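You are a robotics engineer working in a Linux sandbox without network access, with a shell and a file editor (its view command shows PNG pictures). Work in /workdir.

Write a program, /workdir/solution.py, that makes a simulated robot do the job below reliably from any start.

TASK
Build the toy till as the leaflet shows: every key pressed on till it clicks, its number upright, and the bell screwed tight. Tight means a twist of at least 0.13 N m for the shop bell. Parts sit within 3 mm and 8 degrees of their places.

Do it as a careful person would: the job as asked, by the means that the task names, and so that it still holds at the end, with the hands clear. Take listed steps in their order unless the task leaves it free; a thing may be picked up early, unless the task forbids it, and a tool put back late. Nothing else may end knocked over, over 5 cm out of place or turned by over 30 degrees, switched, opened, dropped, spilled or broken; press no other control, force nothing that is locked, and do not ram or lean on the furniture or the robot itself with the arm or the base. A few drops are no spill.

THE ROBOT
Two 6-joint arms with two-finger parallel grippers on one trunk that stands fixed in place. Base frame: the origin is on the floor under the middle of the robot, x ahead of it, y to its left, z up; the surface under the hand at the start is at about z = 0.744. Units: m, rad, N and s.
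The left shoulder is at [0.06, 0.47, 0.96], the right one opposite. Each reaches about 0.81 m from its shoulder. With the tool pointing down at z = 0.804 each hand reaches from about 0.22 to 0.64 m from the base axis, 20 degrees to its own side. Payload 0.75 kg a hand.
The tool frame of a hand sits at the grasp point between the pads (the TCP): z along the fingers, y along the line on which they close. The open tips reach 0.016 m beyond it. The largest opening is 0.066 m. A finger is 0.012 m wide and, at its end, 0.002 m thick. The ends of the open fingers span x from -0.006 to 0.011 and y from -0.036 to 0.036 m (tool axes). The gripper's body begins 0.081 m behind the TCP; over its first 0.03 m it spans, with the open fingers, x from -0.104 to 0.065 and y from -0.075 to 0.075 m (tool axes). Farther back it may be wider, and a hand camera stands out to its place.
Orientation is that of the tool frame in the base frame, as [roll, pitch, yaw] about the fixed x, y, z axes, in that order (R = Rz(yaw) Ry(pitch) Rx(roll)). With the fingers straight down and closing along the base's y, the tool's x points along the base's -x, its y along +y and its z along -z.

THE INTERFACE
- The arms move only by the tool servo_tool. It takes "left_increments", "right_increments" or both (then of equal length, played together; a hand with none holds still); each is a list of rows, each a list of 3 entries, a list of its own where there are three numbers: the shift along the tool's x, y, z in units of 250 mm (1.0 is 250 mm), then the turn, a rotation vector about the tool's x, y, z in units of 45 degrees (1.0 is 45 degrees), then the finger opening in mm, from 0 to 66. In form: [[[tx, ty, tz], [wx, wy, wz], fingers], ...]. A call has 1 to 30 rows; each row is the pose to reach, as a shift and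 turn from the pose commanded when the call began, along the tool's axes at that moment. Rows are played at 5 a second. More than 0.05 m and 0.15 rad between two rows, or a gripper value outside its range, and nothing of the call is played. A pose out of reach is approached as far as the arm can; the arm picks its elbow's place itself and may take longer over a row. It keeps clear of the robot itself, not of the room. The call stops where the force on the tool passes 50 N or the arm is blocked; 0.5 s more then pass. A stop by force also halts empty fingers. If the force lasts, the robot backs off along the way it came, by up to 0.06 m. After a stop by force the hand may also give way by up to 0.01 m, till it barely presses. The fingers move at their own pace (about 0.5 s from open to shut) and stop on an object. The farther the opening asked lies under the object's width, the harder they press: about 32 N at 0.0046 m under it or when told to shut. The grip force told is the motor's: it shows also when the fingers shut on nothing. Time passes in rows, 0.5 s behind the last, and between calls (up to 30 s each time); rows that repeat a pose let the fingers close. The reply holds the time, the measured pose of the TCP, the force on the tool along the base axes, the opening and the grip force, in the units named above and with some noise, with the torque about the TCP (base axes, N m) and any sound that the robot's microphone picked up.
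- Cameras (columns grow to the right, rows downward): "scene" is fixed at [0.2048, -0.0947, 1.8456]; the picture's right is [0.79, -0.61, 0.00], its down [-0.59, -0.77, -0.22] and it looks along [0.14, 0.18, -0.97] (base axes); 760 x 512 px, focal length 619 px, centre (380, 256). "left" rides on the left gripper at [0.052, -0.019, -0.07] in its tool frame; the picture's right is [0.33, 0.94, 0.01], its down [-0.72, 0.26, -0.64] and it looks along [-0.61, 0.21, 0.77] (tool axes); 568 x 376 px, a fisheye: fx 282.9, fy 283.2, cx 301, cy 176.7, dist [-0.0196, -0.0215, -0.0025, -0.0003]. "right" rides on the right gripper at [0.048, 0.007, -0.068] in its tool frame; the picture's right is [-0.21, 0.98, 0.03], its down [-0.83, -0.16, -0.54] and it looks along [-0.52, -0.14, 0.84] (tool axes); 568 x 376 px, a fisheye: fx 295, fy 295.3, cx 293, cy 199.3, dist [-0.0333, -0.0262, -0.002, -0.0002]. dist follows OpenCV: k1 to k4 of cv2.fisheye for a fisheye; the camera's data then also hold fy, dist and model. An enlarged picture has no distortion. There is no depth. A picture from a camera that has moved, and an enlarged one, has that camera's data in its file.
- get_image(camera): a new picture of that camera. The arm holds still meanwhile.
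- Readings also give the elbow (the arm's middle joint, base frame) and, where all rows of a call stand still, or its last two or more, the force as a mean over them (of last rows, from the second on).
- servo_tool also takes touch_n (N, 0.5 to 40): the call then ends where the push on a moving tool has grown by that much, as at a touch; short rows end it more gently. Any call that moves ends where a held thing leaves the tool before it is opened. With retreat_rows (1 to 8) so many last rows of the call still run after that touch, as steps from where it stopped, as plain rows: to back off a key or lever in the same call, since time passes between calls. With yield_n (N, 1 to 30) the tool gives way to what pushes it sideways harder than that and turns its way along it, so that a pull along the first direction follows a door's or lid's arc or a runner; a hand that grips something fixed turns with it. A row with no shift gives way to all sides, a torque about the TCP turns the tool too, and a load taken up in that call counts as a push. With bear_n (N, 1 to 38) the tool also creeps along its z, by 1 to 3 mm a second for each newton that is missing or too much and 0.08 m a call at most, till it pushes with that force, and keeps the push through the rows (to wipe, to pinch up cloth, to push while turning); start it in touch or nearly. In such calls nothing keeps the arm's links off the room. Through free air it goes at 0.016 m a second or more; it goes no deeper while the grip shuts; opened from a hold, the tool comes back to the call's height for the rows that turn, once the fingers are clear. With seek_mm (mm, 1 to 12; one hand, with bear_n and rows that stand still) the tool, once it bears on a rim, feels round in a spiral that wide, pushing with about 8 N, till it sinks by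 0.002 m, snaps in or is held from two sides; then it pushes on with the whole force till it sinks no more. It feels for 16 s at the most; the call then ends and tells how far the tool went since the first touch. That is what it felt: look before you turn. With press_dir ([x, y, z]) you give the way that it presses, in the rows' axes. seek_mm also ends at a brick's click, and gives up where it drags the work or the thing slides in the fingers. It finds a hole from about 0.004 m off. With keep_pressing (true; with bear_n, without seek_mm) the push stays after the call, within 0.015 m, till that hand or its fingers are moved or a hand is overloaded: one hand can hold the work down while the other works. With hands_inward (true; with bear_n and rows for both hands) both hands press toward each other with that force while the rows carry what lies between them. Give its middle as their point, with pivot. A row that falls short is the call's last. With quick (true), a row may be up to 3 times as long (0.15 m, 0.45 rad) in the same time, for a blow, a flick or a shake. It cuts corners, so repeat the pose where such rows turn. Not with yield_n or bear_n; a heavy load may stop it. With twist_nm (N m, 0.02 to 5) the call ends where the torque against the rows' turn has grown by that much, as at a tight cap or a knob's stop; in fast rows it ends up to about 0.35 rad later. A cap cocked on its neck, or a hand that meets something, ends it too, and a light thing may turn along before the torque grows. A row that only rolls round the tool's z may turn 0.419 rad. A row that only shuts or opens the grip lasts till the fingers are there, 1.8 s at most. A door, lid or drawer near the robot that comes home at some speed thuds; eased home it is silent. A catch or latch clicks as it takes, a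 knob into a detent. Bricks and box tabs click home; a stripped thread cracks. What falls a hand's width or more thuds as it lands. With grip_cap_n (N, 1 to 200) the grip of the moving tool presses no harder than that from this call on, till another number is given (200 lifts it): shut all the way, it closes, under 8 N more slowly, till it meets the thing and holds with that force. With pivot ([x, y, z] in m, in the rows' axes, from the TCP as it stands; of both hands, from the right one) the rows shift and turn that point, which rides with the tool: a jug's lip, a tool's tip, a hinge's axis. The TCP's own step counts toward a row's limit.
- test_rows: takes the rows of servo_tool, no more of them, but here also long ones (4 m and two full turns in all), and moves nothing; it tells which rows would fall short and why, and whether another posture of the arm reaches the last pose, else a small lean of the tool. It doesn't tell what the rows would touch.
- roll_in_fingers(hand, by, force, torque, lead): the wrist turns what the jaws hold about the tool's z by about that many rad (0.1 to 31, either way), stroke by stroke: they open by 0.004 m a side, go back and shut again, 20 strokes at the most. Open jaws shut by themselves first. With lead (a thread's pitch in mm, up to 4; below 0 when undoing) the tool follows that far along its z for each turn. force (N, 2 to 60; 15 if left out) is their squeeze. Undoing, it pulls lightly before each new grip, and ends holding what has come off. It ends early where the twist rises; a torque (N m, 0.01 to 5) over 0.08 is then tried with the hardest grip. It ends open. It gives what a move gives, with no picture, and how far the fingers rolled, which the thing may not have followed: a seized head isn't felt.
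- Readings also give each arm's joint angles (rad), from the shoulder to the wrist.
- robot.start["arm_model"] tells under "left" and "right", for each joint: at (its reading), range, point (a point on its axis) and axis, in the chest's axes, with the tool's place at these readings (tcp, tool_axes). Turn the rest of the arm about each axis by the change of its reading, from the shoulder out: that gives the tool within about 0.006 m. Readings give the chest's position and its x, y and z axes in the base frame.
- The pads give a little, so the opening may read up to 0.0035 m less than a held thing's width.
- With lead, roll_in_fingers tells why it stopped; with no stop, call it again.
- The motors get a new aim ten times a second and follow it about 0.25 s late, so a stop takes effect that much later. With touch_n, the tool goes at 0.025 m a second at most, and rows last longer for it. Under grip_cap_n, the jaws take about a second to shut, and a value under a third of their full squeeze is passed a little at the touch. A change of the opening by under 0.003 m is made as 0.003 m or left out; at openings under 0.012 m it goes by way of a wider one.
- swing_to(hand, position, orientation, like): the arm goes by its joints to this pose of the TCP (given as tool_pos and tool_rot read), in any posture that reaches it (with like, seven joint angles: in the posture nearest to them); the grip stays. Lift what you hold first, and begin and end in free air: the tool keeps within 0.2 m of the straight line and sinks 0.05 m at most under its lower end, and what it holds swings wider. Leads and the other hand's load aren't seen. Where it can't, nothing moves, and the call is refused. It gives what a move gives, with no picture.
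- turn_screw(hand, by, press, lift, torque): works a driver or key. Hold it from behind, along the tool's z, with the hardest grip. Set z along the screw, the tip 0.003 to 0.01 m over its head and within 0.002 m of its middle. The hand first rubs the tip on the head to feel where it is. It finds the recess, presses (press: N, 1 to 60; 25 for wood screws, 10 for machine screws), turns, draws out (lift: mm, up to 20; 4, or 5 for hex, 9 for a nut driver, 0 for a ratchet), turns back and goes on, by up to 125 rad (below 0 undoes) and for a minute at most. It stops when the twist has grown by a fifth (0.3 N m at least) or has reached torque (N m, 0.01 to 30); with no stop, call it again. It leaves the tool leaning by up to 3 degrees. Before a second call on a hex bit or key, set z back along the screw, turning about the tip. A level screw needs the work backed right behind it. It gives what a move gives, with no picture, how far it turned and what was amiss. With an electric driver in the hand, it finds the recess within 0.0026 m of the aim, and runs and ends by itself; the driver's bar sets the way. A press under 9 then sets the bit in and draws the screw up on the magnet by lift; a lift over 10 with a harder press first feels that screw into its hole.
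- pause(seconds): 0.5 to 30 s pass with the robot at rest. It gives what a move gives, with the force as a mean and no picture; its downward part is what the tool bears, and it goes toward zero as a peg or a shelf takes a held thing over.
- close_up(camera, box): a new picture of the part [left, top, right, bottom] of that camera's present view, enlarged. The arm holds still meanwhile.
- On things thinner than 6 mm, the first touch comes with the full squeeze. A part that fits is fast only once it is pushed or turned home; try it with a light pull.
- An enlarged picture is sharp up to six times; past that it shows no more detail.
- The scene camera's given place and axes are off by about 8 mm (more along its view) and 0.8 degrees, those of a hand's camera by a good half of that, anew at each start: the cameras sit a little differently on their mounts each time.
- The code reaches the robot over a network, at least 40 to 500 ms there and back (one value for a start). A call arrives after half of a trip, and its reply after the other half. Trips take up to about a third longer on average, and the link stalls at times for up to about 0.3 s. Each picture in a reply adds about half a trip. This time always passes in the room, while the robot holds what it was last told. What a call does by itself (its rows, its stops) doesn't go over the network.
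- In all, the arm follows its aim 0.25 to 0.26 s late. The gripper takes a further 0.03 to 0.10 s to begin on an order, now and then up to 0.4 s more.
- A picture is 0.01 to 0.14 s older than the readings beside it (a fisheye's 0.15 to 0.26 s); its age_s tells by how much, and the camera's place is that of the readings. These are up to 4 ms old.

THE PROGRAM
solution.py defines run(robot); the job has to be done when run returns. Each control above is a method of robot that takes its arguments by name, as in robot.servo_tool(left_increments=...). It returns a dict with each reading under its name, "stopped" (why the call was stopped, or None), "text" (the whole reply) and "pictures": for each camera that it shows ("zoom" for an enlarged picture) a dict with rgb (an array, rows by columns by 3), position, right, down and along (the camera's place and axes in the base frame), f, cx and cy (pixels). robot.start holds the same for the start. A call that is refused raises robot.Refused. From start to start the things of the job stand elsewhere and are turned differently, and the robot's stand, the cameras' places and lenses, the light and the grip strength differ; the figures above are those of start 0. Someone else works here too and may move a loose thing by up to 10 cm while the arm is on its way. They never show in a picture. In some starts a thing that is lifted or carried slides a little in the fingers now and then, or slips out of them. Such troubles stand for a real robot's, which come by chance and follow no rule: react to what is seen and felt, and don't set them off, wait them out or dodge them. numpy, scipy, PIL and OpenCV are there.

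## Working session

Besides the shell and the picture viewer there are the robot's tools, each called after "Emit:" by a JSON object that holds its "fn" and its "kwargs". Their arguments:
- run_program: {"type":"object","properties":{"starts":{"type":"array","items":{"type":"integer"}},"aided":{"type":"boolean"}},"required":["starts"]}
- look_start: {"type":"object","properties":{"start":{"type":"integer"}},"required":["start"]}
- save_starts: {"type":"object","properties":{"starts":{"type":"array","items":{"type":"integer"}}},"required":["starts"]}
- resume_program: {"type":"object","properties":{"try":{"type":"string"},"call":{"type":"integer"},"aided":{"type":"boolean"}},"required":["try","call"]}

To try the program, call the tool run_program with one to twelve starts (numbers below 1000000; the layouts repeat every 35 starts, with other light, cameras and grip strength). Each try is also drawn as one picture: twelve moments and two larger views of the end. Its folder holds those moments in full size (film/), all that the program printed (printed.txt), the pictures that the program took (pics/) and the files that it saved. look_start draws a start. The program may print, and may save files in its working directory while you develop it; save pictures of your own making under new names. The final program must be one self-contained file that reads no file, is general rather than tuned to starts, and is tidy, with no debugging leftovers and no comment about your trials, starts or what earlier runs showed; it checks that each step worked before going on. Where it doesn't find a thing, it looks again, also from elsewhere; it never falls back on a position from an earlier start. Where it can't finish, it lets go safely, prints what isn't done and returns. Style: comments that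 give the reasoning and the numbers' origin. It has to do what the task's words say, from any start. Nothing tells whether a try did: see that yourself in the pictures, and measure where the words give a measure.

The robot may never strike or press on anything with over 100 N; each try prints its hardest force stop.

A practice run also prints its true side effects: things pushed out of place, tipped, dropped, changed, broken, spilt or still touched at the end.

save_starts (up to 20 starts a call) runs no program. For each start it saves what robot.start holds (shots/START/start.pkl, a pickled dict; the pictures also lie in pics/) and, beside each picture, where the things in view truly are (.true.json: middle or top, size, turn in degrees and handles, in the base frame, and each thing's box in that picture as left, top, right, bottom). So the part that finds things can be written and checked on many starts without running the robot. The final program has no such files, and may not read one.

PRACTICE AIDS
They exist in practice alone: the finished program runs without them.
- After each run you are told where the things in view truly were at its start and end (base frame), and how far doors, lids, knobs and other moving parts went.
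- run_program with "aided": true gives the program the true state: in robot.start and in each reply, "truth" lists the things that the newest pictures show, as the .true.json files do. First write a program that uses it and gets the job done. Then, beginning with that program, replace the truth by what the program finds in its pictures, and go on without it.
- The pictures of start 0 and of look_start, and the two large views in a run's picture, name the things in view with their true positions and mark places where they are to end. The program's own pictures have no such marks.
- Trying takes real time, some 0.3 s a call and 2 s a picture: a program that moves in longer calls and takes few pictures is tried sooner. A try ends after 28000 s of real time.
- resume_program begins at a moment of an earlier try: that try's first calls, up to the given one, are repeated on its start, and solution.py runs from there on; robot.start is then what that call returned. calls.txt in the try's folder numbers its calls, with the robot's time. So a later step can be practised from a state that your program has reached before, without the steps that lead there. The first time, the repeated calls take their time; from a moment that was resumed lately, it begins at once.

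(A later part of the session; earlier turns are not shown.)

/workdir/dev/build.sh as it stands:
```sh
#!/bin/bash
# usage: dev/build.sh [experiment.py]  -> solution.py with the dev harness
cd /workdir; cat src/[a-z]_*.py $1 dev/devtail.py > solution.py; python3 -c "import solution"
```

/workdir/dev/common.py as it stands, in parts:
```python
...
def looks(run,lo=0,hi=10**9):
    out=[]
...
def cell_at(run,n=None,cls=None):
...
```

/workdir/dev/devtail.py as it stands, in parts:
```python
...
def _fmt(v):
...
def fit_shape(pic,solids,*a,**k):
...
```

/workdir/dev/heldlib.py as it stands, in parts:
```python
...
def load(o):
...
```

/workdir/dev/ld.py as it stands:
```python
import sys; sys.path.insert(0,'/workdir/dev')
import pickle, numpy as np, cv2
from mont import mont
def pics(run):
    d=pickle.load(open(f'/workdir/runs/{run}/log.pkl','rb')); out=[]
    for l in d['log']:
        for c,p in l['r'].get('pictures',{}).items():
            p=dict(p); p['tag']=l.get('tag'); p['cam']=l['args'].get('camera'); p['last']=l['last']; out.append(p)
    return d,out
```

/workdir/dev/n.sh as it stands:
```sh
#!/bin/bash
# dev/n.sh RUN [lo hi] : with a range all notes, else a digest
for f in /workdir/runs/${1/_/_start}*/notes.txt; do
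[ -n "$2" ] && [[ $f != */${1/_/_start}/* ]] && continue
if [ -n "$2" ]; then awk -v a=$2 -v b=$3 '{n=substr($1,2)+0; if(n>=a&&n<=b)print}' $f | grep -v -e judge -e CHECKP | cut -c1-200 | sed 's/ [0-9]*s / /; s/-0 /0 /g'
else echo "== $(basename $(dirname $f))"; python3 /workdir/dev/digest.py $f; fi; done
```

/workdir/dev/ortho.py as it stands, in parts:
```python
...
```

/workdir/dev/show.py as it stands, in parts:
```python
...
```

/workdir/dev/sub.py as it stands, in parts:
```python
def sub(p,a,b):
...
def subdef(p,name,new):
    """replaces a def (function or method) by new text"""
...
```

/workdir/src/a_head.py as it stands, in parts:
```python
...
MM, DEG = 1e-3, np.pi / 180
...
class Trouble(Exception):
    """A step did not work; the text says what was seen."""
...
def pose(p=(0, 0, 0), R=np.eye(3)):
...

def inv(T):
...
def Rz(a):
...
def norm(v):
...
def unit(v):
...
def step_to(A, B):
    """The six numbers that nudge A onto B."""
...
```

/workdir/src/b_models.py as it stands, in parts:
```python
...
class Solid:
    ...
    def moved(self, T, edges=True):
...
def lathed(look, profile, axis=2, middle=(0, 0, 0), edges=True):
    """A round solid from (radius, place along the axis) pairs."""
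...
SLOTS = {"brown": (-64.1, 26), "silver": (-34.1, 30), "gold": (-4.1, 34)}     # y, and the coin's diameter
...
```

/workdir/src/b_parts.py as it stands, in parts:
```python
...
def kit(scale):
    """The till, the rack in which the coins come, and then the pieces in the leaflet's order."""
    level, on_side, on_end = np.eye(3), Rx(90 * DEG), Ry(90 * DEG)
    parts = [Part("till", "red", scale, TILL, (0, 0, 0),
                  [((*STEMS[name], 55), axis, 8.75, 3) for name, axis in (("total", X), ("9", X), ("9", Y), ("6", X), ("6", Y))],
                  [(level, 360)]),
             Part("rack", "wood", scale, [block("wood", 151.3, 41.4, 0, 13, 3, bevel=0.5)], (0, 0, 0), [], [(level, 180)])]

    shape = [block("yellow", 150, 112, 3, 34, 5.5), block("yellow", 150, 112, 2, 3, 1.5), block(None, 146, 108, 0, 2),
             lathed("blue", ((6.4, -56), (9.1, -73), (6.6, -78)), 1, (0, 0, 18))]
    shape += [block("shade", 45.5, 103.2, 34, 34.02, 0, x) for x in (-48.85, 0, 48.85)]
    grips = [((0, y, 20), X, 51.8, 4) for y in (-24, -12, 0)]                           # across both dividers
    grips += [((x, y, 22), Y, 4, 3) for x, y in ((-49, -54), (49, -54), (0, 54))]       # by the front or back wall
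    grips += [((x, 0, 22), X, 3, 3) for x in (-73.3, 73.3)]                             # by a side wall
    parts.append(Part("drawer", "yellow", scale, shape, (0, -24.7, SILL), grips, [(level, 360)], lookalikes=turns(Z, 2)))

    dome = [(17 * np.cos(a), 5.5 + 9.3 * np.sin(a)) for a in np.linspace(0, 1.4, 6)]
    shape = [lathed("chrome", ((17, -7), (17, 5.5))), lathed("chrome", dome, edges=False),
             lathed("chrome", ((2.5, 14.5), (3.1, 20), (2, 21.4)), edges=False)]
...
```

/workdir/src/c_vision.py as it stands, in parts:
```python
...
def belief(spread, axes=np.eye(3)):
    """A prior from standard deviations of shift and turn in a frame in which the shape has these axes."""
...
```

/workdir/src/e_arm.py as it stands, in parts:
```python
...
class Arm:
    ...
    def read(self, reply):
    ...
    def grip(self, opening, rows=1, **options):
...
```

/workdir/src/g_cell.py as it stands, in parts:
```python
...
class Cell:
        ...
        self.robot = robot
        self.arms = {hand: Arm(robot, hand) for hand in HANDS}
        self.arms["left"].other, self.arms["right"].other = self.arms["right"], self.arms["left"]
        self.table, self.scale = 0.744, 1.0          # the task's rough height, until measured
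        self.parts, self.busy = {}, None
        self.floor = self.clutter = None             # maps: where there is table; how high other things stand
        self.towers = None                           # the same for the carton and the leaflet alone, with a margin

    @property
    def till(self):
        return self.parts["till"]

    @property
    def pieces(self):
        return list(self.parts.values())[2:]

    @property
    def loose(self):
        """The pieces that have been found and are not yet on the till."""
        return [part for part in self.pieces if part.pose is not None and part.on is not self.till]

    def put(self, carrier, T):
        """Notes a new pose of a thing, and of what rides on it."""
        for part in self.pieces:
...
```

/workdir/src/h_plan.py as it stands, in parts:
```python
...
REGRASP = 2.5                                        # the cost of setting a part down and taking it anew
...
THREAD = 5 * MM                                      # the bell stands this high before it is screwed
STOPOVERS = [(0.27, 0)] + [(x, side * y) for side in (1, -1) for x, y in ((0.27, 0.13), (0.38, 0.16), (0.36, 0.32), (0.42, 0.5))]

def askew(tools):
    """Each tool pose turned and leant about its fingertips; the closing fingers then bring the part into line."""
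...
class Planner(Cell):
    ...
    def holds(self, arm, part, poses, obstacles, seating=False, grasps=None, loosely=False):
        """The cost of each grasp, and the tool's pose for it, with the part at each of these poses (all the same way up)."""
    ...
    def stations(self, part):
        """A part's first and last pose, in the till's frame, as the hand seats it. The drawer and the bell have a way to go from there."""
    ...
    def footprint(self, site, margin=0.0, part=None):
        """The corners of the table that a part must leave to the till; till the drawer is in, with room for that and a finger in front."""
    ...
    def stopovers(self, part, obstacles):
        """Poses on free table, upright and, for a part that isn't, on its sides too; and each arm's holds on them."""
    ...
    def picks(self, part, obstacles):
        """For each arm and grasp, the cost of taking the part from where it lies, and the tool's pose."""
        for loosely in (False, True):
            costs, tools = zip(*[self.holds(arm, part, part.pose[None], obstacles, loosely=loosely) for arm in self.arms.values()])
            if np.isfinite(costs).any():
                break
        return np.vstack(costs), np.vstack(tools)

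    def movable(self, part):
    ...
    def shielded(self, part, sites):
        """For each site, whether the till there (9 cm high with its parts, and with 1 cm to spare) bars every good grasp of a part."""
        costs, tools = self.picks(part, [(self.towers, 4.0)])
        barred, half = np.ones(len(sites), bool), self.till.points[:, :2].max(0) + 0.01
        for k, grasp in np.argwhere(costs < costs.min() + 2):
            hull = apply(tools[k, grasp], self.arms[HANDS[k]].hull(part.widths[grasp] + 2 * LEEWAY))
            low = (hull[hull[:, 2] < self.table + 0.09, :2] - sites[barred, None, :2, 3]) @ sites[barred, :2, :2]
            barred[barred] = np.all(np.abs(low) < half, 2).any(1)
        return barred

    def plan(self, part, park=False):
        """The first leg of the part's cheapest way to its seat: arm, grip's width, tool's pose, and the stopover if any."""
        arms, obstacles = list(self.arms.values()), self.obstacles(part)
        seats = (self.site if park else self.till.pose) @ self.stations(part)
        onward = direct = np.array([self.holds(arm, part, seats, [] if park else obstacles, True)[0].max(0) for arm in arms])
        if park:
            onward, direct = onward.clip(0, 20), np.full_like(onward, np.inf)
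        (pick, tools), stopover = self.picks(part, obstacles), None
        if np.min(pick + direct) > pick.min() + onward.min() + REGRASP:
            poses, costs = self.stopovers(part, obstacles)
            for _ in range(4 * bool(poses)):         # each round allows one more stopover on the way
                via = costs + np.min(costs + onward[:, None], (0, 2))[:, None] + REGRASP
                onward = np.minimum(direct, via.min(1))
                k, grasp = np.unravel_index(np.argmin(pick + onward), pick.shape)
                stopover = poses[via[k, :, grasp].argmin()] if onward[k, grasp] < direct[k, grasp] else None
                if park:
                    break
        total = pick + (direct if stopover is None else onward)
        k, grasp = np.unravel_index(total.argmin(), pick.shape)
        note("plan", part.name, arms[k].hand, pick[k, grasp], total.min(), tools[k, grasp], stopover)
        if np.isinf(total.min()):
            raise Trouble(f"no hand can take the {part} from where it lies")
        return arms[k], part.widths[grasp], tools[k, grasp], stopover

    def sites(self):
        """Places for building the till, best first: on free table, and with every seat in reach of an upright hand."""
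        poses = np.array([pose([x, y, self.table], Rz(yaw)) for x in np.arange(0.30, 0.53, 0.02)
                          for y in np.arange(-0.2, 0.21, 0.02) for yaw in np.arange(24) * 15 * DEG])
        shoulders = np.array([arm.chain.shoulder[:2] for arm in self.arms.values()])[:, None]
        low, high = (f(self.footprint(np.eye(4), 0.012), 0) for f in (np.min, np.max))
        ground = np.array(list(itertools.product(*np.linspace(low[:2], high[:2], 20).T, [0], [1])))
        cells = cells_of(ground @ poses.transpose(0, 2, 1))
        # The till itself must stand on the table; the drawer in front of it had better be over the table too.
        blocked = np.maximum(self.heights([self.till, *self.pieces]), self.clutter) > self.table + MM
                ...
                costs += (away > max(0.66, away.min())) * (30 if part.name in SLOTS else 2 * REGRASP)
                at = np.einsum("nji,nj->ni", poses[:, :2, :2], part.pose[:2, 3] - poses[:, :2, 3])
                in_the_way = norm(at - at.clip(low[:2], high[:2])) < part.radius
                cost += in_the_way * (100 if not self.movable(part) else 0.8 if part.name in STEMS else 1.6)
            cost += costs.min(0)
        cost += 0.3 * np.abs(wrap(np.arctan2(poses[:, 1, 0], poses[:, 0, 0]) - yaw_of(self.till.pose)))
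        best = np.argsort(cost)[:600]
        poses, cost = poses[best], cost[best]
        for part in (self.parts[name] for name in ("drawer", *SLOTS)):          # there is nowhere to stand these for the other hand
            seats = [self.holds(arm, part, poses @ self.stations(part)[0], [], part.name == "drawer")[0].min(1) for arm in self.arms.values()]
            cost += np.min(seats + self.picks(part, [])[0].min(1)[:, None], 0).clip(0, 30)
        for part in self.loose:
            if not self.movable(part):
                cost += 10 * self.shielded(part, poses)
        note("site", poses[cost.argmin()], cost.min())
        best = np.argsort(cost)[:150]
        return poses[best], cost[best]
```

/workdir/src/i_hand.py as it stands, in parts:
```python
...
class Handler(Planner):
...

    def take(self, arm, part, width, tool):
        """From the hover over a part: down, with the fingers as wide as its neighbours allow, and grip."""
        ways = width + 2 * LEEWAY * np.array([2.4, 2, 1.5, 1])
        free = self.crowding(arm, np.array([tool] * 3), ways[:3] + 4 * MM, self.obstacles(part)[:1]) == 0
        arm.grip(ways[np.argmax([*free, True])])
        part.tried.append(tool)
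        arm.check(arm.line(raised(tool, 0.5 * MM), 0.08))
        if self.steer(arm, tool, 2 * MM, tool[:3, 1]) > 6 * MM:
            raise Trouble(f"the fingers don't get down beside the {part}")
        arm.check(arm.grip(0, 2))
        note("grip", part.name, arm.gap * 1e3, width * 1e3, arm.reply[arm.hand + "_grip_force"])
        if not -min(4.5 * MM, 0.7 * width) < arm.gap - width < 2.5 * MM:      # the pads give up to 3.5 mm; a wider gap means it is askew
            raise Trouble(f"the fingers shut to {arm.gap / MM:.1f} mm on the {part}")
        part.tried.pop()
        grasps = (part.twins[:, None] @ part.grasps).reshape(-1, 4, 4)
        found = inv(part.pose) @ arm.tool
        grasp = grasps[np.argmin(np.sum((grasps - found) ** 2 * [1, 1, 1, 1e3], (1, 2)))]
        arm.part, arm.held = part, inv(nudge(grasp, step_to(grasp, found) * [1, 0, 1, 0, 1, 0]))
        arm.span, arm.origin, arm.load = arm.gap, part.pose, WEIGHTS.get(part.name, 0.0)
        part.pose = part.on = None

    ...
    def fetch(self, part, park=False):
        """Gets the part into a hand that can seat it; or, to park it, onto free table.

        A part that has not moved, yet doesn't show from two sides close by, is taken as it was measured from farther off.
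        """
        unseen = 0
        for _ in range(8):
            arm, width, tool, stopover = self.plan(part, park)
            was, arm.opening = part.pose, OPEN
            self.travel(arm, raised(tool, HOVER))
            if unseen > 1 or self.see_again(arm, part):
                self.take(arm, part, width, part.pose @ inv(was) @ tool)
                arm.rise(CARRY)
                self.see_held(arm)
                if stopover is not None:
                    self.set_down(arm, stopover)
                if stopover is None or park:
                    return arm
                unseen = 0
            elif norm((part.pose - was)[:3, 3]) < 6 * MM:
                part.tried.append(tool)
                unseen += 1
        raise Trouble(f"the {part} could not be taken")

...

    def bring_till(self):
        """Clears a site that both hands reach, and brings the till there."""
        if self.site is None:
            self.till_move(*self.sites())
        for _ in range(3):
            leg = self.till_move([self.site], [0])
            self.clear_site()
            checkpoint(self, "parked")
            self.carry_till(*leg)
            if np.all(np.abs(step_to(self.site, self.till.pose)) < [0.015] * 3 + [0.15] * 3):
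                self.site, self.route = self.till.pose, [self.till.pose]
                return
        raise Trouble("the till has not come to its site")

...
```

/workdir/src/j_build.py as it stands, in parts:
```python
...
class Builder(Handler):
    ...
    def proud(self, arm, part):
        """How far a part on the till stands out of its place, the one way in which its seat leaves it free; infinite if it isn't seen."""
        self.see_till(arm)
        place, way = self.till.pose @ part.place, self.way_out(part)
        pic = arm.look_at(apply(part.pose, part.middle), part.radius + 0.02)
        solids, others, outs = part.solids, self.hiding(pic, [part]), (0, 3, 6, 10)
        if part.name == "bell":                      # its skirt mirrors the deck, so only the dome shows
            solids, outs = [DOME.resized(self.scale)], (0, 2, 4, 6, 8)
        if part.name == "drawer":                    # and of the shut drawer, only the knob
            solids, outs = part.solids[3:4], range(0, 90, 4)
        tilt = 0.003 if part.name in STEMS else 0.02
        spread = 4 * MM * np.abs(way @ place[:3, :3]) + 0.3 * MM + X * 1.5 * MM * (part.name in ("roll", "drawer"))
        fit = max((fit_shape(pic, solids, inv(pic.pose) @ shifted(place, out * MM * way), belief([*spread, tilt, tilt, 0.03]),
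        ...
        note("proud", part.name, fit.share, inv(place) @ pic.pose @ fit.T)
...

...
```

```bash
cd /workdir; grep -n "self\.site\b\|self\.route" src/*.py | cut -c1-190; cat dev/sub.py; head -12 dev/t_tow.py; dev/n.sh 056_220 505 610
```

```text
src/h_plan.py:28:        self.site, self.route = None, []             # where the till is built, and its poses on the way there
src/h_plan.py:101:        return np.vstack([apply(T, self.till.points * 1.1) for T in self.route])
src/h_plan.py:106:        return cv2.distanceTransform(stamp(free, self.footprint(self.site, 0, part), 0), cv2.DIST_L2, 5) * CELL
src/h_plan.py:156:        seats = (self.site if park else self.till.pose) @ self.stations(part)
src/i_hand.py:217:        return overlap(self.footprint(self.site, 0.01, part), points) or overlap(self.swept(), points) and self.movable(part)
src/i_hand.py:222:            return self.shielded(part, self.site[None])[0] and self.movable(part)
src/i_hand.py:229:                if overlap(self.footprint(self.site, 0.1), apply(part.pose, part.points)):
src/i_hand.py:270:            route = min(self.routes_to(site), key=lambda poses: sum(fixed[cells_of(apply(T, ground))].sum() for T in poses[2:]))
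src/i_hand.py:276:                least, self.site, self.route = totals.min(), site, route
src/i_hand.py:278:            self.site = None
src/i_hand.py:280:        note("till_move", least, arms[a].hand, till.grasps[k], self.site, stop)
src/i_hand.py:281:        return arms[a], k, self.route[:stop + 1]
src/i_hand.py:308:        if self.site is None:
src/i_hand.py:311:            leg = self.till_move([self.site], [0])
src/i_hand.py:315:            if np.all(np.abs(step_to(self.site, self.till.pose)) < [0.015] * 3 + [0.15] * 3):
src/i_hand.py:316:                self.site, self.route = self.till.pose, [self.till.pose]
src/j_build.py:91:            if norm((self.till.pose - self.site)[:2, 3]) > 0.04:          # pushed any farther, the till may shove other things
src/j_build.py:111:        if part.name in ("drawer", "bell") and np.any(np.abs(step_to(self.site, self.till.pose)) > [0.025] * 3 + [0.2] * 3):
def sub(p,a,b):
    import glob; p=glob.glob('/workdir/src/'+p+'*')[0] if '/' not in p else p
    s=open(p).read(); assert s.count(a)==1,(p,a,s.count(a)); open(p,'w').write(s.replace(a,b))
def subdef(p,name,new):
    """replaces a def (function or method) by new text"""
    import glob,re; p=glob.glob('/workdir/src/'+p+'*')[0]; L=open(p).read().split('\n')
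    i=[k for k,l in enumerate(L) if re.match(r'\s*def '+name+r'\(',l)]; assert len(i)==1,(name,i); i=i[0]
    ind=len(L[i])-len(L[i].lstrip()); j=i+1
    while j<len(L) and (not L[j].strip() or len(L[j])-len(L[j].lstrip())>ind): j+=1
    while not L[j-1].strip(): j-=1
    L[i:j]=new.strip('\n').split('\n') if new else []
    if not new: del L[i]
    open(p,'w').write('\n'.join(L))
exec(open('/workdir/dev/common.py').read())
seen=set()
runs=[]
for run in sorted(glob.glob('/workdir/runs/052_*')+glob.glob('/workdir/runs/04[05678]_*')+glob.glob('/workdir/runs/03[059]_*'),reverse=True):
    r=run.split('/')[-1]; L=int(r.split('start')[1])%35
    if L in seen or not glob.glob(run+'/cp/*'): continue
    seen.add(L); runs.append((L,r))
for L,r in sorted(runs)[int(sys.argv[1])::2]:
  out=[]
  for use in (0,1):
    c=cell_at(r)
    if any(c.parts[n].pose is None for n in SLOTS): out.append('no coins'); break
#505 see_held 7 0.99 20.8 [-0.1 0.11 0.47 2.5 1.1 -1]
#507 see_till 0.84 [0.24 -0.09 -0.51 -3.8 -0.23 0.09]
#508 steer 1 [-0.29 -0.19 -0.18]
#509 slide_in 7 2 <-0.1 0.5 1.4 y-0.1 t0.3>
#510   REPLY servo_tool [heard: snap]
#510 slide_in 7 10 <-0.4 0.6 0.5 y0.1 t0.1>
#515 see_till 0.89 [0.19 0.16 0.56 3 -1.5 -0.25]
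#516 proud 7 0.84 <-0.0 0.1 0.2 y0.1 t0.0>
#516 plan 8 left 4.6 8.1 <654.5 92.0 764.8 y115.5 t140.9> None
#518 see_again 8 0.94 [-0.47 0.35 0 0 0 4.9]
#522 steer 2 [0.12 0.84 -0.91]
#523 grip 8 25 21.6 32.6
#523 TROUBLE the fingers shut to 25.0 mm on the key 8 
#527 find_till_again 0.96 <396.1 -0.8 742.4 y-165.7 t0.4>
#529 see_again 8 0.95 [2 -0.06 0 0 0 60.6]
#531 see_again 6 0.93 [0.28 -0.18 0 0 0 0.27]
#531 plan 8 left 5.3 8.3 <651.8 96.4 764.1 y-83.9 t143.4> None
#534 see_again 8 0.95 [0.03 -0.08 0 0 0 0.62]
#537 steer 1 [0.37 -0.43 -1.2]
#538 grip 8 22.9 21.6 33
#540 see_held 8 0.88 22.7 [-0.15 -0.88 0.66 -2.5 0.43 -2.4]
#542 see_till 0.99 [0.25 0.15 -0.19 -4.4 -10.7 -2]
#543 see_held 8 0.94 22.7 [0.22 -0.29 -0.45 -0.86 0.57 -2.4]
#545 see_till 0.99 [-0.27 0.02 -0.44 2.4 -1.1 -0.47]
#545 steer 0 [0.65 0.47 -1.2]
#546 slide_in 8 2 <-5.6 4.2 11.3 y0.4 t1.7>
#548 see_till 1 [0.31 0.11 0.39 0.23 0.66 0.03]
#549 see_held 8 0.94 22.7 [0.12 -0.08 -0.24 0.11 0.64 -3]
#551 see_till 1 [0.02 -0.35 -0.34 -0.71 -0.14 -0.13]
#551 steer 0 [0.13 0.71 -0.73]
#552 slide_in 8 2 <-4.0 4.6 12.2 y-0.1 t1.4>
#554 see_till 1 [-0.02 0.25 0.47 0.51 -0.08 -0.23]
#555 see_held 8 0.94 22.7 [-0.04 0.04 0.15 0.48 0.59 -3]
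#557 see_till 0.99 [-0.08 0.14 -0.26 0.73 0.17 0.11]
#559 steer 2 [0.04 0.16 -0.85]
#560 slide_in 8 2 <-3.6 4.4 12.0 y0.2 t1.7>
#562 see_till 1 [0.01 -0.1 0.15 -1.4 -0.05 0.03]
#563 see_held 8 0.96 22.7 [0.03 0.04 -0.08 0.59 0.7 -2.7]
#565 see_till 0.98 [-0.05 0.08 -0.12 1.3 0.59 -0.02]
#566 steer 1 [-0.34 0.04 -0.16]
#567 slide_in 8 2 <-5.4 4.5 11.2 y0.0 t1.6>
#569 see_till 0.99 [0.12 0.12 0.05 -0.38 -0.86 -0.29]
#570 see_held 8 0.95 22.7 [-0.03 0.03 0.05 0.09 0.64 -2.1]
#572 see_till 1 [-0.21 -0.41 0.07 -0.06 -0.13 0.23]
#572 steer 0 [0.06 0.61 -1.6]
#573 slide_in 8 2 <-3.8 3.4 11.9 y0.2 t1.6>
#575 see_till 0.99 [0.02 0.35 0 -0.55 0.16 -0.34]
#576 see_held 8 0.95 22.7 [-0.01 0.02 0 -0.24 0.66 -1.4]
#578 see_till 0.99 [0.25 -0.12 -0.19 0.61 0.36 0.22]
#579 steer 1 [-0.21 -0.39 0.35]
#580 slide_in 8 2 <-5.4 4.3 11.3 y0.2 t1.5>
#582 see_till 0.99 [0.15 0.09 0.11 -0.06 -0.56 0.13]
#583 see_held 8 0.95 22.6 [-0.02 0.03 0.05 -0.32 0.64 -1.3]
#585 see_till 0.99 [-0.16 -0.06 0.12 0.12 0.25 0.04]
#589 steer 4 [-0.18 -0.41 0.33]
#590 slide_in 8 2 <-2.8 6.0 11.9 y0.4 t1.9>
#592 see_till 1 [-0.03 0.21 -0.1 -0.8 -0.04 -0.02]
#593 see_held 8 0.94 22.6 [-0.02 0.04 0.03 -0.84 0.59 -0.61]
#595 see_till 0.99 [-0.33 -0.25 -0.27 0.84 -0.07 0.15]
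#596 steer 1 [0.64 -0.02 -0.53]
#597 slide_in 8 2 <-5.1 4.4 11.4 y0.2 t1.4>
#598 TROUBLE the key 8 doesn't go into its seat 
#600 see_held 8 0.93 22.6 [-0.05 0.01 0.11 -1.1 0.62 -0.21]
#603 see_held 8 0.91 22.6 [-0.02 -0.04 -0.16 -1 0.57 -0.59]
#604 set_down 0
#605 down [-1.8 1.8 2.9]
```

```bash
cd /workdir; dev/n.sh 056_220 606 660 | head -40; OMP_NUM_THREADS=1 python3 dev/show.py 056_220 4 0.6 518 529 534 540 542 543 545 548
```

```text
#612 find_till_again 0.96 <396.3 -0.6 742.5 y-165.7 t0.3>
#612 plan 8 left 0.28 2 <300.1 148.0 763.1 y30.0 t165.0> None
#615 see_again 8 0.75 [4 0.68 0 0 0 -14.2]
#618 steer 1 [-0.83 0.98 -1.5]
#619 grip 8 20.8 21.6 32.8
#621 see_held 8 0.99 20.8 [-0.79 0.04 0.26 2.3 0.39 -0.94]
#624 see_till 0.93 [-0.28 1.1 -0.29 4.6 -2.8 -0.48]
#625 see_held 8 0.99 20.8 [0.03 0.05 0.16 3.5 0.29 -0.32]
#627 see_till 0.9 [0.23 -0.11 -0.41 1.7 -0.31 -0.84]
#631 steer 4 [0.53 -0.71 3.3]
#632 slide_in 8 2 <0.1 0.6 1.6 y-0.3 t0.1>
#633 slide_in 8 10 <0.2 -0.4 3.5 y-0.0 t0.2>
#634   REPLY servo_tool [heard: snap]
#634 slide_in 8 18 <0.2 -0.4 0.1 y-0.2 t0.1>
#639 see_till 0.93 [0.37 -0.74 0.34 -4.1 -1.4 3.7]
#640 proud 8 0.78 <0.1 0.1 0.0 y-0.4 t0.0>
#640 plan 9 right 0.05 1.3 <304.7 -181.0 762.1 y179.6 t172.5> None
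#644 see_again 9 0.93 [0 -0.7 0 0 0 -0.11]
#646 steer 0 [0.05 0.8 0.03]
#647 grip 9 20.8 21.6 32.6
#649 see_held 9 0.98 20.8 [0.34 -0.24 1.1 -1.6 -0.24 -1.6]
#652 see_till 0.96 [0.35 -0.65 -0.34 -1.1 -4.5 -0.71]
#653 see_held 9 0.88 20.8 [0.16 0.25 -0.59 -0.87 0.55 0.34]
#655 see_till 0.93 [-0.27 0.17 0.07 -0.03 1.1 -0.08]
#659 steer 4 [0.21 0.52 -0.22]
#660 slide_in 9 2 <-0.1 -0.8 1.4 y-0.1 t0.3>
```

View /tmp/a.png

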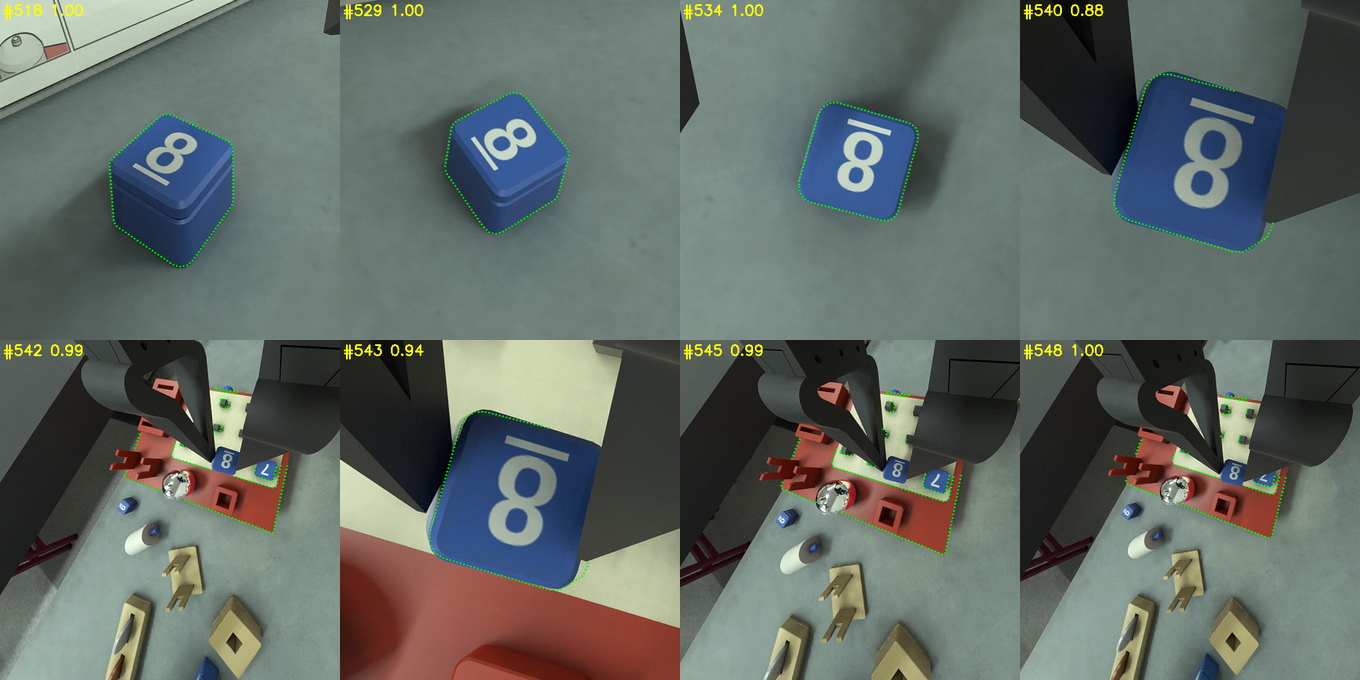

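```bash
cd /workdir; cp -r src old/src_056; python3 - <<'E'
exec(open('dev/sub.py').read())
sub('b_parts','''             lathed("blue", ((6.4, -56), (9.1, -73), (6.6, -78)), 1, (0, 0, 18))]
''','''             lathed("blue", ((8.15, -61), (8.85, -65), (9.05, -72.5), (8.15, -75.5), (6.75, -78)), 1, (0, 0, 18)),
             lathed("blue", ((6.4, -56), (8.15, -61)), 1, (0, 0, 18), False)]           # the knob's root is lost in shade
''')
sub('j_build','''            solids, outs = part.solids[3:4], range(0, 90, 4)
''','''            solids, outs = [solid.moved(np.eye(4), solid.look == "blue") for solid in solids], range(0, 90, 4)
''')
# site
sub('h_plan','self.footprint(self.site, 0, part), 0), cv2.DIST_L2','self.footprint(self.route[-1], 0, part), 0), cv2.DIST_L2')
sub('h_plan','''        for part in (self.parts[name] for name in ("drawer", *SLOTS)):          # there is nowhere to stand these for the other hand
            seats = [self.holds(arm, part, poses @ self.stations(part)[0], [], part.name == "drawer")[0].min(1) for arm in self.arms.values()]
            cost += np.min(seats + self.picks(part, [])[0].min(1)[:, None], 0).clip(0, 30)
''','''        for name in ("drawer", *SLOTS):              # there is nowhere to stand these for the other hand
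            cost += self.one_handed(self.parts[name], poses).clip(0, 30)
        for name, yaw in itertools.product(SLOTS, (-STRAY_TURN, STRAY_TURN)):
            cost += 5 * np.isinf(self.one_handed(self.parts[name], poses @ pose(R=Rz(yaw)), STRAY))
''')
sub('h_plan','''    def sites(self):
''','''    def one_handed(self, part, sites, farther=0.0):
        """For each site, the cost of one hand's taking a part all the way to its seat, were that so much farther from the shoulder."""
        costs = self.picks(part, [])[0].min(1)[:, None] + np.zeros(len(sites))
        for cost, arm in zip(costs, self.arms.values()):
            seats = sites @ self.stations(part)[0]
            seats[:, :2, 3] += farther * unit(seats[:, :2, 3] - arm.chain.shoulder[:2])
            cost += self.holds(arm, part, seats, [], part.name == "drawer")[0].min(1)
        return costs.min(0)

    def sites(self):
''')
sub('h_plan','''STOPOVERS = ''','''STRAY, STRAY_TURN = 0.022, 9 * DEG                   # the drawer may push the till this far off its site; from farther it is brought back
STOPOVERS = ''')
sub('i_hand','''            if np.all(np.abs(step_to(self.site, self.till.pose)) < [0.015] * 3 + [0.15] * 3):
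                self.site, self.route = self.till.pose, [self.till.pose]
''','''            if self.strayed < 0.7:
                self.route = [self.till.pose]
''')
sub('i_hand','''    def bring_till(self):
''','''    @property
    def strayed(self):
        """How far the till is off its site, as a share of what the choice of the site allows for."""
        step = step_to(self.site, self.till.pose)
        return max(norm(step[:2]) / STRAY, abs(step[5]) / STRAY_TURN)

    def bring_till(self):
''')
sub('j_build','''        if part.name in ("drawer", "bell") and np.any(np.abs(step_to(self.site, self.till.pose)) > [0.025] * 3 + [0.2] * 3):
            self.bring_till()                        # it has been pushed off its site, and its stems are still free
''','''        if part.name in ("drawer", "bell") and self.strayed > 1:         # later, no stem is free to carry it by
            self.bring_till()
''')
sub('j_build','if norm((self.till.pose - self.site)[:2, 3]) > 0.04:          # pushed','if norm((self.till.pose - self.route[-1])[:2, 3]) > 0.04:     # pushed')
# loose grasps
sub('h_plan','''        """For each arm and grasp, the cost of taking the part from where it lies, and the tool's pose."""''',
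'''        """For each arm and grasp, the cost of taking the part from where it lies and the tool's pose; and whether these are askew."""''')
sub('h_plan','return np.vstack(costs), np.vstack(tools)\n','return np.vstack(costs), np.vstack(tools), loosely\n')
sub('h_plan','costs, tools = self.picks(part, [(self.towers, 4.0)])','costs, tools, _ = self.picks(part, [(self.towers, 4.0)])')
sub('h_plan','''        (pick, tools), stopover = self.picks(part, obstacles), None
''','''        (pick, tools, loosely), stopover = self.picks(part, obstacles), None
        direct = direct + 4 * REGRASP * loosely      # taken askew, it may stay so; on a stopover it rights itself
''')
sub('i_hand','''    def take(self, arm, part, width, tool):
        """From the hover over a part: down, with the fingers as wide as its neighbours allow, and grip."""
''','''    def take(self, arm, part, width, tool, squarely=True):
        """From the hover over a part: down, with the fingers as wide as its neighbours allow, and grip.

        The pads give up to 3.5 mm. A wider gap than the part means that it is askew, which will do on the way to a stopover.
        """
''')
sub('i_hand','''< arm.gap - width < 2.5 * MM:      # the pads give up to 3.5 mm; a wider gap means it is askew
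''','''< arm.gap - width < (2.5 if squarely else 6) * MM:
''')
sub('i_hand','self.take(arm, part, width, part.pose @ inv(was) @ tool)','self.take(arm, part, width, part.pose @ inv(was) @ tool, stopover is None)')
E
grep -n "picks(" src/*.py | cut -c1-150; grep -h " grip " runs/0[45]*/notes.txt | awk '{d=$5-$6; if (d>0.3) print $0, d}' | sort -k4,4 | head -50
(OMP_NUM_THREADS=1 python3 dev/t_plan2.py 0 > /tmp/p0.txt 2>&1 &  OMP_NUM_THREADS=1 python3 dev/t_plan2.py 1 > /tmp/p1.txt 2>&1; wait); sort -n /tmp/p0.txt /tmp/p1.txt | cut -c1-210
```

```text
src/h_plan.py:132:    def picks(self, part, obstacles):
src/h_plan.py:142:        return part.pose is not None and part.name not in SLOTS and np.isfinite(self.picks(part, self.obstacles(part))[0]).any()
src/h_plan.py:146:        costs, tools, _ = self.picks(part, [(self.towers, 4.0)])
src/h_plan.py:161:        (pick, tools, loosely), stopover = self.picks(part, obstacles), None
src/h_plan.py:181:        costs = self.picks(part, [])[0].min(1)[:, None] + np.zeros(len(sites))
#274 324s grip 3 21.5 20.7 32.8 0.8
#340 440s grip 3 21.1 20.7 33 0.4
#523 736s grip 8 25 21.6 32.6 3.4
#538 760s grip 8 22.9 21.6 33 1.3
#552 790s grip 8 25.1 21.6 33.1 3.5
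#270 303s grip total 22.6 22 29.8 0.6
#881 1304s grip total 23.6 22.1 31.8 1.5
0 8/12 13 360.0 -0.0 744.8 y-165.0 5s park 9 5 0 2 | still | bell+ 8+
1 19/21 13 420.0 -0.0 736.2 y-165.0 5s park total 1 9 2 roll bell post | still |
2 12/18 13 380.0 -0.0 740.2 y-165.0 6s park 7 0 4 2 8 3 bell | still | display+
3 14/15 13 380.0 20.0 741.7 y-165.0 5s park 9 2 6 4 5 3 7 total 0 1 | still |
4 15/21 13 400.0 -0.0 737.6 y-165.0 6s park 8 5 0 1 4 total 9 display | still | 7+
5 14/27 9 400.0 20.0 746.6 y-165.0 7s park total 6 0 5 9 display 2 | still | roll+
6 12/19 13 380.0 -0.0 741.7 y-165.0 5s park 2 3 9 total 6 0 post | still |
7 10/12 13 380.0 -0.0 735.5 y-165.0 5s park total 9 1 bell | still | 5+
8 25/39 9 420.0 -20.0 742.9 y-150.0 9s park 4 9 8 5 1 2 3 6 post | still |
9 18/25 13 420.0 -0.0 747.1 y-165.0 6s park 5 drawer 6 total 0 9 3 bell | still |
10 12/17 13 400.0 -0.0 741.5 y-165.0 6s park total 5 0 2 9 3 | still | bell+ 8+(4)
11 13/25 9 380.0 20.0 735.7 y-165.0 8s park total 1 6 7 0 8 roll | still |
12 17/20 13 420.0 -20.0 743.6 y-150.0 5s park 3 5 2 bell | still | 7+ 8+ display+
13 13/20 13 380.0 20.0 732.8 y-165.0 6s park 3 8 0 5 4 6 2 roll display | still |
14 13/28 7 380.0 -20.0 740.9 y-165.0 11s park total 0 8 6 7 1 roll | still |
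15 15/20 13 400.0 -0.0 734.5 y-150.0 5s park 9 8 1 5 | still | 4(11) display+(4)
16 13/17 13 380.0 -0.0 731.1 y-165.0 6s park 7 5 2 6 4 total 0 | still | 8+
17 14/17 13 380.0 -20.0 740.5 y-165.0 5s park 4 8 0 3 5*[0.59 0.06](2.0) 2 total | still | 9+
18 12/18 13 380.0 -40.0 739.1 y-165.0 8s park total 7 9 3 8 roll 0 | still | 5+(7)
19 14/23 13 400.0 -0.0 737.9 y-150.0 7s park 4 2 total 7 5 6 1 bell | still | display+
20 13/15 13 360.0 -20.0 747.0 y180.0 5s park 2 6 total 4 8*[0.56 0.03](0.9) 9 3 1 7 5 roll 0 | still |
21 24/49 7 420.0 -0.0 729.0 y-165.0 10s park total 5 7 3 6 9 roll 1 bell | still | 2+
22 7/8 13 360.0 -0.0 740.3 y180.0 5s park 1 2 6 8 9 | still |
23 10/12 13 360.0 -0.0 745.1 y-165.0 5s park 6 9 5 0 3 total 7 4 1 | still |
24 13/18 13 400.0 -0.0 734.3 y-165.0 6s park 7 4 2 5 9 | still |
25 16/27 8 400.0 20.0 739.7 y-165.0 9s park 3 1 2 0 5 4 8 9 | still |
26 14/19 13 400.0 -0.0 731.6 y-165.0 6s park 3 6 total 7 1 0 8 roll | still | bell+ 9+
27 13/17 13 360.0 -40.0 729.5 y180.0 6s park 5 4 0 7 roll bell | still | 8+ 2+
28 22/25 13 400.0 20.0 729.9 y-165.0 5s park 0 total 8 5 2 7 6 3 bell roll | still |
29 18/20 13 400.0 -60.0 733.6 y-165.0 5s park total 5 drawer 3 4 0 9 7 roll 2 | still | bell+(13)
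30 13/15 13 360.0 -0.0 748.4 y180.0 6s park 5 2 7 3 total roll | still | 8+ 4+ 6+ 1+
31 16/18 13 400.0 -0.0 738.3 y-165.0 5s park 4 7 2 5 9 1 total*[0.62 0.02](2.3) 3 | still | drawer+
32 15/20 13 360.0 60.0 732.8 y180.0 5s park total 2 5 9 0 1 post | still | 3(5)
33 9/11 13 360.0 40.0 737.2 y-165.0 5s park 0 1 2 6 total | still | 5(11)
34 11/16 13 360.0 20.0 737.7 y-165.0 6s park 1 9 7 bell post roll | still | total+
```

```bash
cd /workdir; python3 - <<'E'
exec(open('dev/sub.py').read())
subdef('h_plan','plan','''
    def plan(self, part, park=False):
        """The first leg of the part's cheapest way to its seat: arm, grip's width, tool's pose, and the stopover if any."""
        arms, obstacles = list(self.arms.values()), self.obstacles(part)
        seats = (self.site if park else self.till.pose) @ self.stations(part)
        onward = np.array([self.holds(arm, part, seats, [] if park else obstacles, True)[0].max(0) for arm in arms])
        (pick, tools, loosely), stopover = self.picks(part, obstacles), None
        rest = direct = onward + 4 * REGRASP * loosely               # taken askew, it may stay so; on a stopover it rights itself
        if park:
            rest = direct = np.full_like(onward, np.inf)
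            onward = onward.clip(0, 20)
        if np.min(pick + direct) > pick.min() + onward.min() + REGRASP:
            poses, costs = self.stopovers(part, obstacles)
            for _ in range((1 if park else 4) * bool(poses)):        # each round allows one more stopover on the way
                via = costs + np.min(costs + onward[:, None], (0, 2))[:, None] + REGRASP
                onward, rest = np.minimum(onward, via.min(1)), np.minimum(direct, via.min(1))
                k, grasp = np.unravel_index(np.argmin(pick + rest), pick.shape)
                stopover = poses[via[k, :, grasp].argmin()] if rest[k, grasp] < direct[k, grasp] else None
        total = pick + rest
        k, grasp = np.unravel_index(total.argmin(), pick.shape)
        note("plan", part.name, arms[k].hand, pick[k, grasp], total.min(), tools[k, grasp], stopover)
        if np.isinf(total.min()):
            raise Trouble(f"no hand can take the {part} from where it lies")
        return arms[k], part.widths[grasp], tools[k, grasp], stopover
''')
E
cat > /tmp/t.py <<'E'
exec(open('/workdir/dev/common.py').read())
note=lambda *a: print(*[_fmt(v) for v in a])
c=cell_at('056_start220',516)
for n in ['8','9','4','brown','roll','post','display']: c.plan(c.parts[n])
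# knob fits
cases=pickle.load(open('/tmp/knob.pkl','rb')); S=[]
for r,n,sh,s,T in cases:
    p=looks(r,n,n)[0]; K=kit(s) if not S or s!=s0 else K; s0=s
    sol=[x.moved(np.eye(4),x.look=='blue') for x in K['drawer'].solids]
    f=fit_shape(p,sol,T,belief([1.8*MM,4.3*MM,.3*MM,.02,.02,.03]),0.7*MM,p.fingers,0.3*MM)
    S.append((f.share,(inv(T)@f.T)[1,3]*1e3))
S=np.array(S); print(np.sort(S[:,0])[:20]*100,np.median(S[:,0]),S[:,1].mean(),S[:,1].std())
E
OMP_NUM_THREADS=1 python3 /tmp/t.py
```

```text
plan 8 left 3.9 9.3 <654.0 92.1 762.0 y177.6 t134.9> <484.0 468.0 750.0 y-120.0 t0.0>
plan 9 right 0.05 1.3 <304.7 -181.0 762.1 y179.6 t172.5> None
plan 4 left 0.25 1.5 <364.8 272.8 763.1 y-132.1 t165.0> None
plan brown right 0.07 1 <438.9 -364.3 778.5 y109.7 t179.0> None
plan roll right 0.58 1.3 <365.2 -199.1 767.1 y59.3 t172.5> None
plan post right 0.07 0.95 <570.2 -423.5 789.7 y166.9 t172.5> None
plan display right 0.23 1.1 <553.3 -321.5 776.4 y-89.5 t165.0> None
[70.6 72.  75.  75.7 78.9 80.  80.  80.  82.9 83.8 86.1 86.1 86.1 88.9 88.9 88.9 89.2 89.2 89.2 89.2] 0.9722222222222222 -0.1030602779273155 0.5019466218847703
```

```bash
cd /workdir; dev/build.sh
```

```text
(no output)
```

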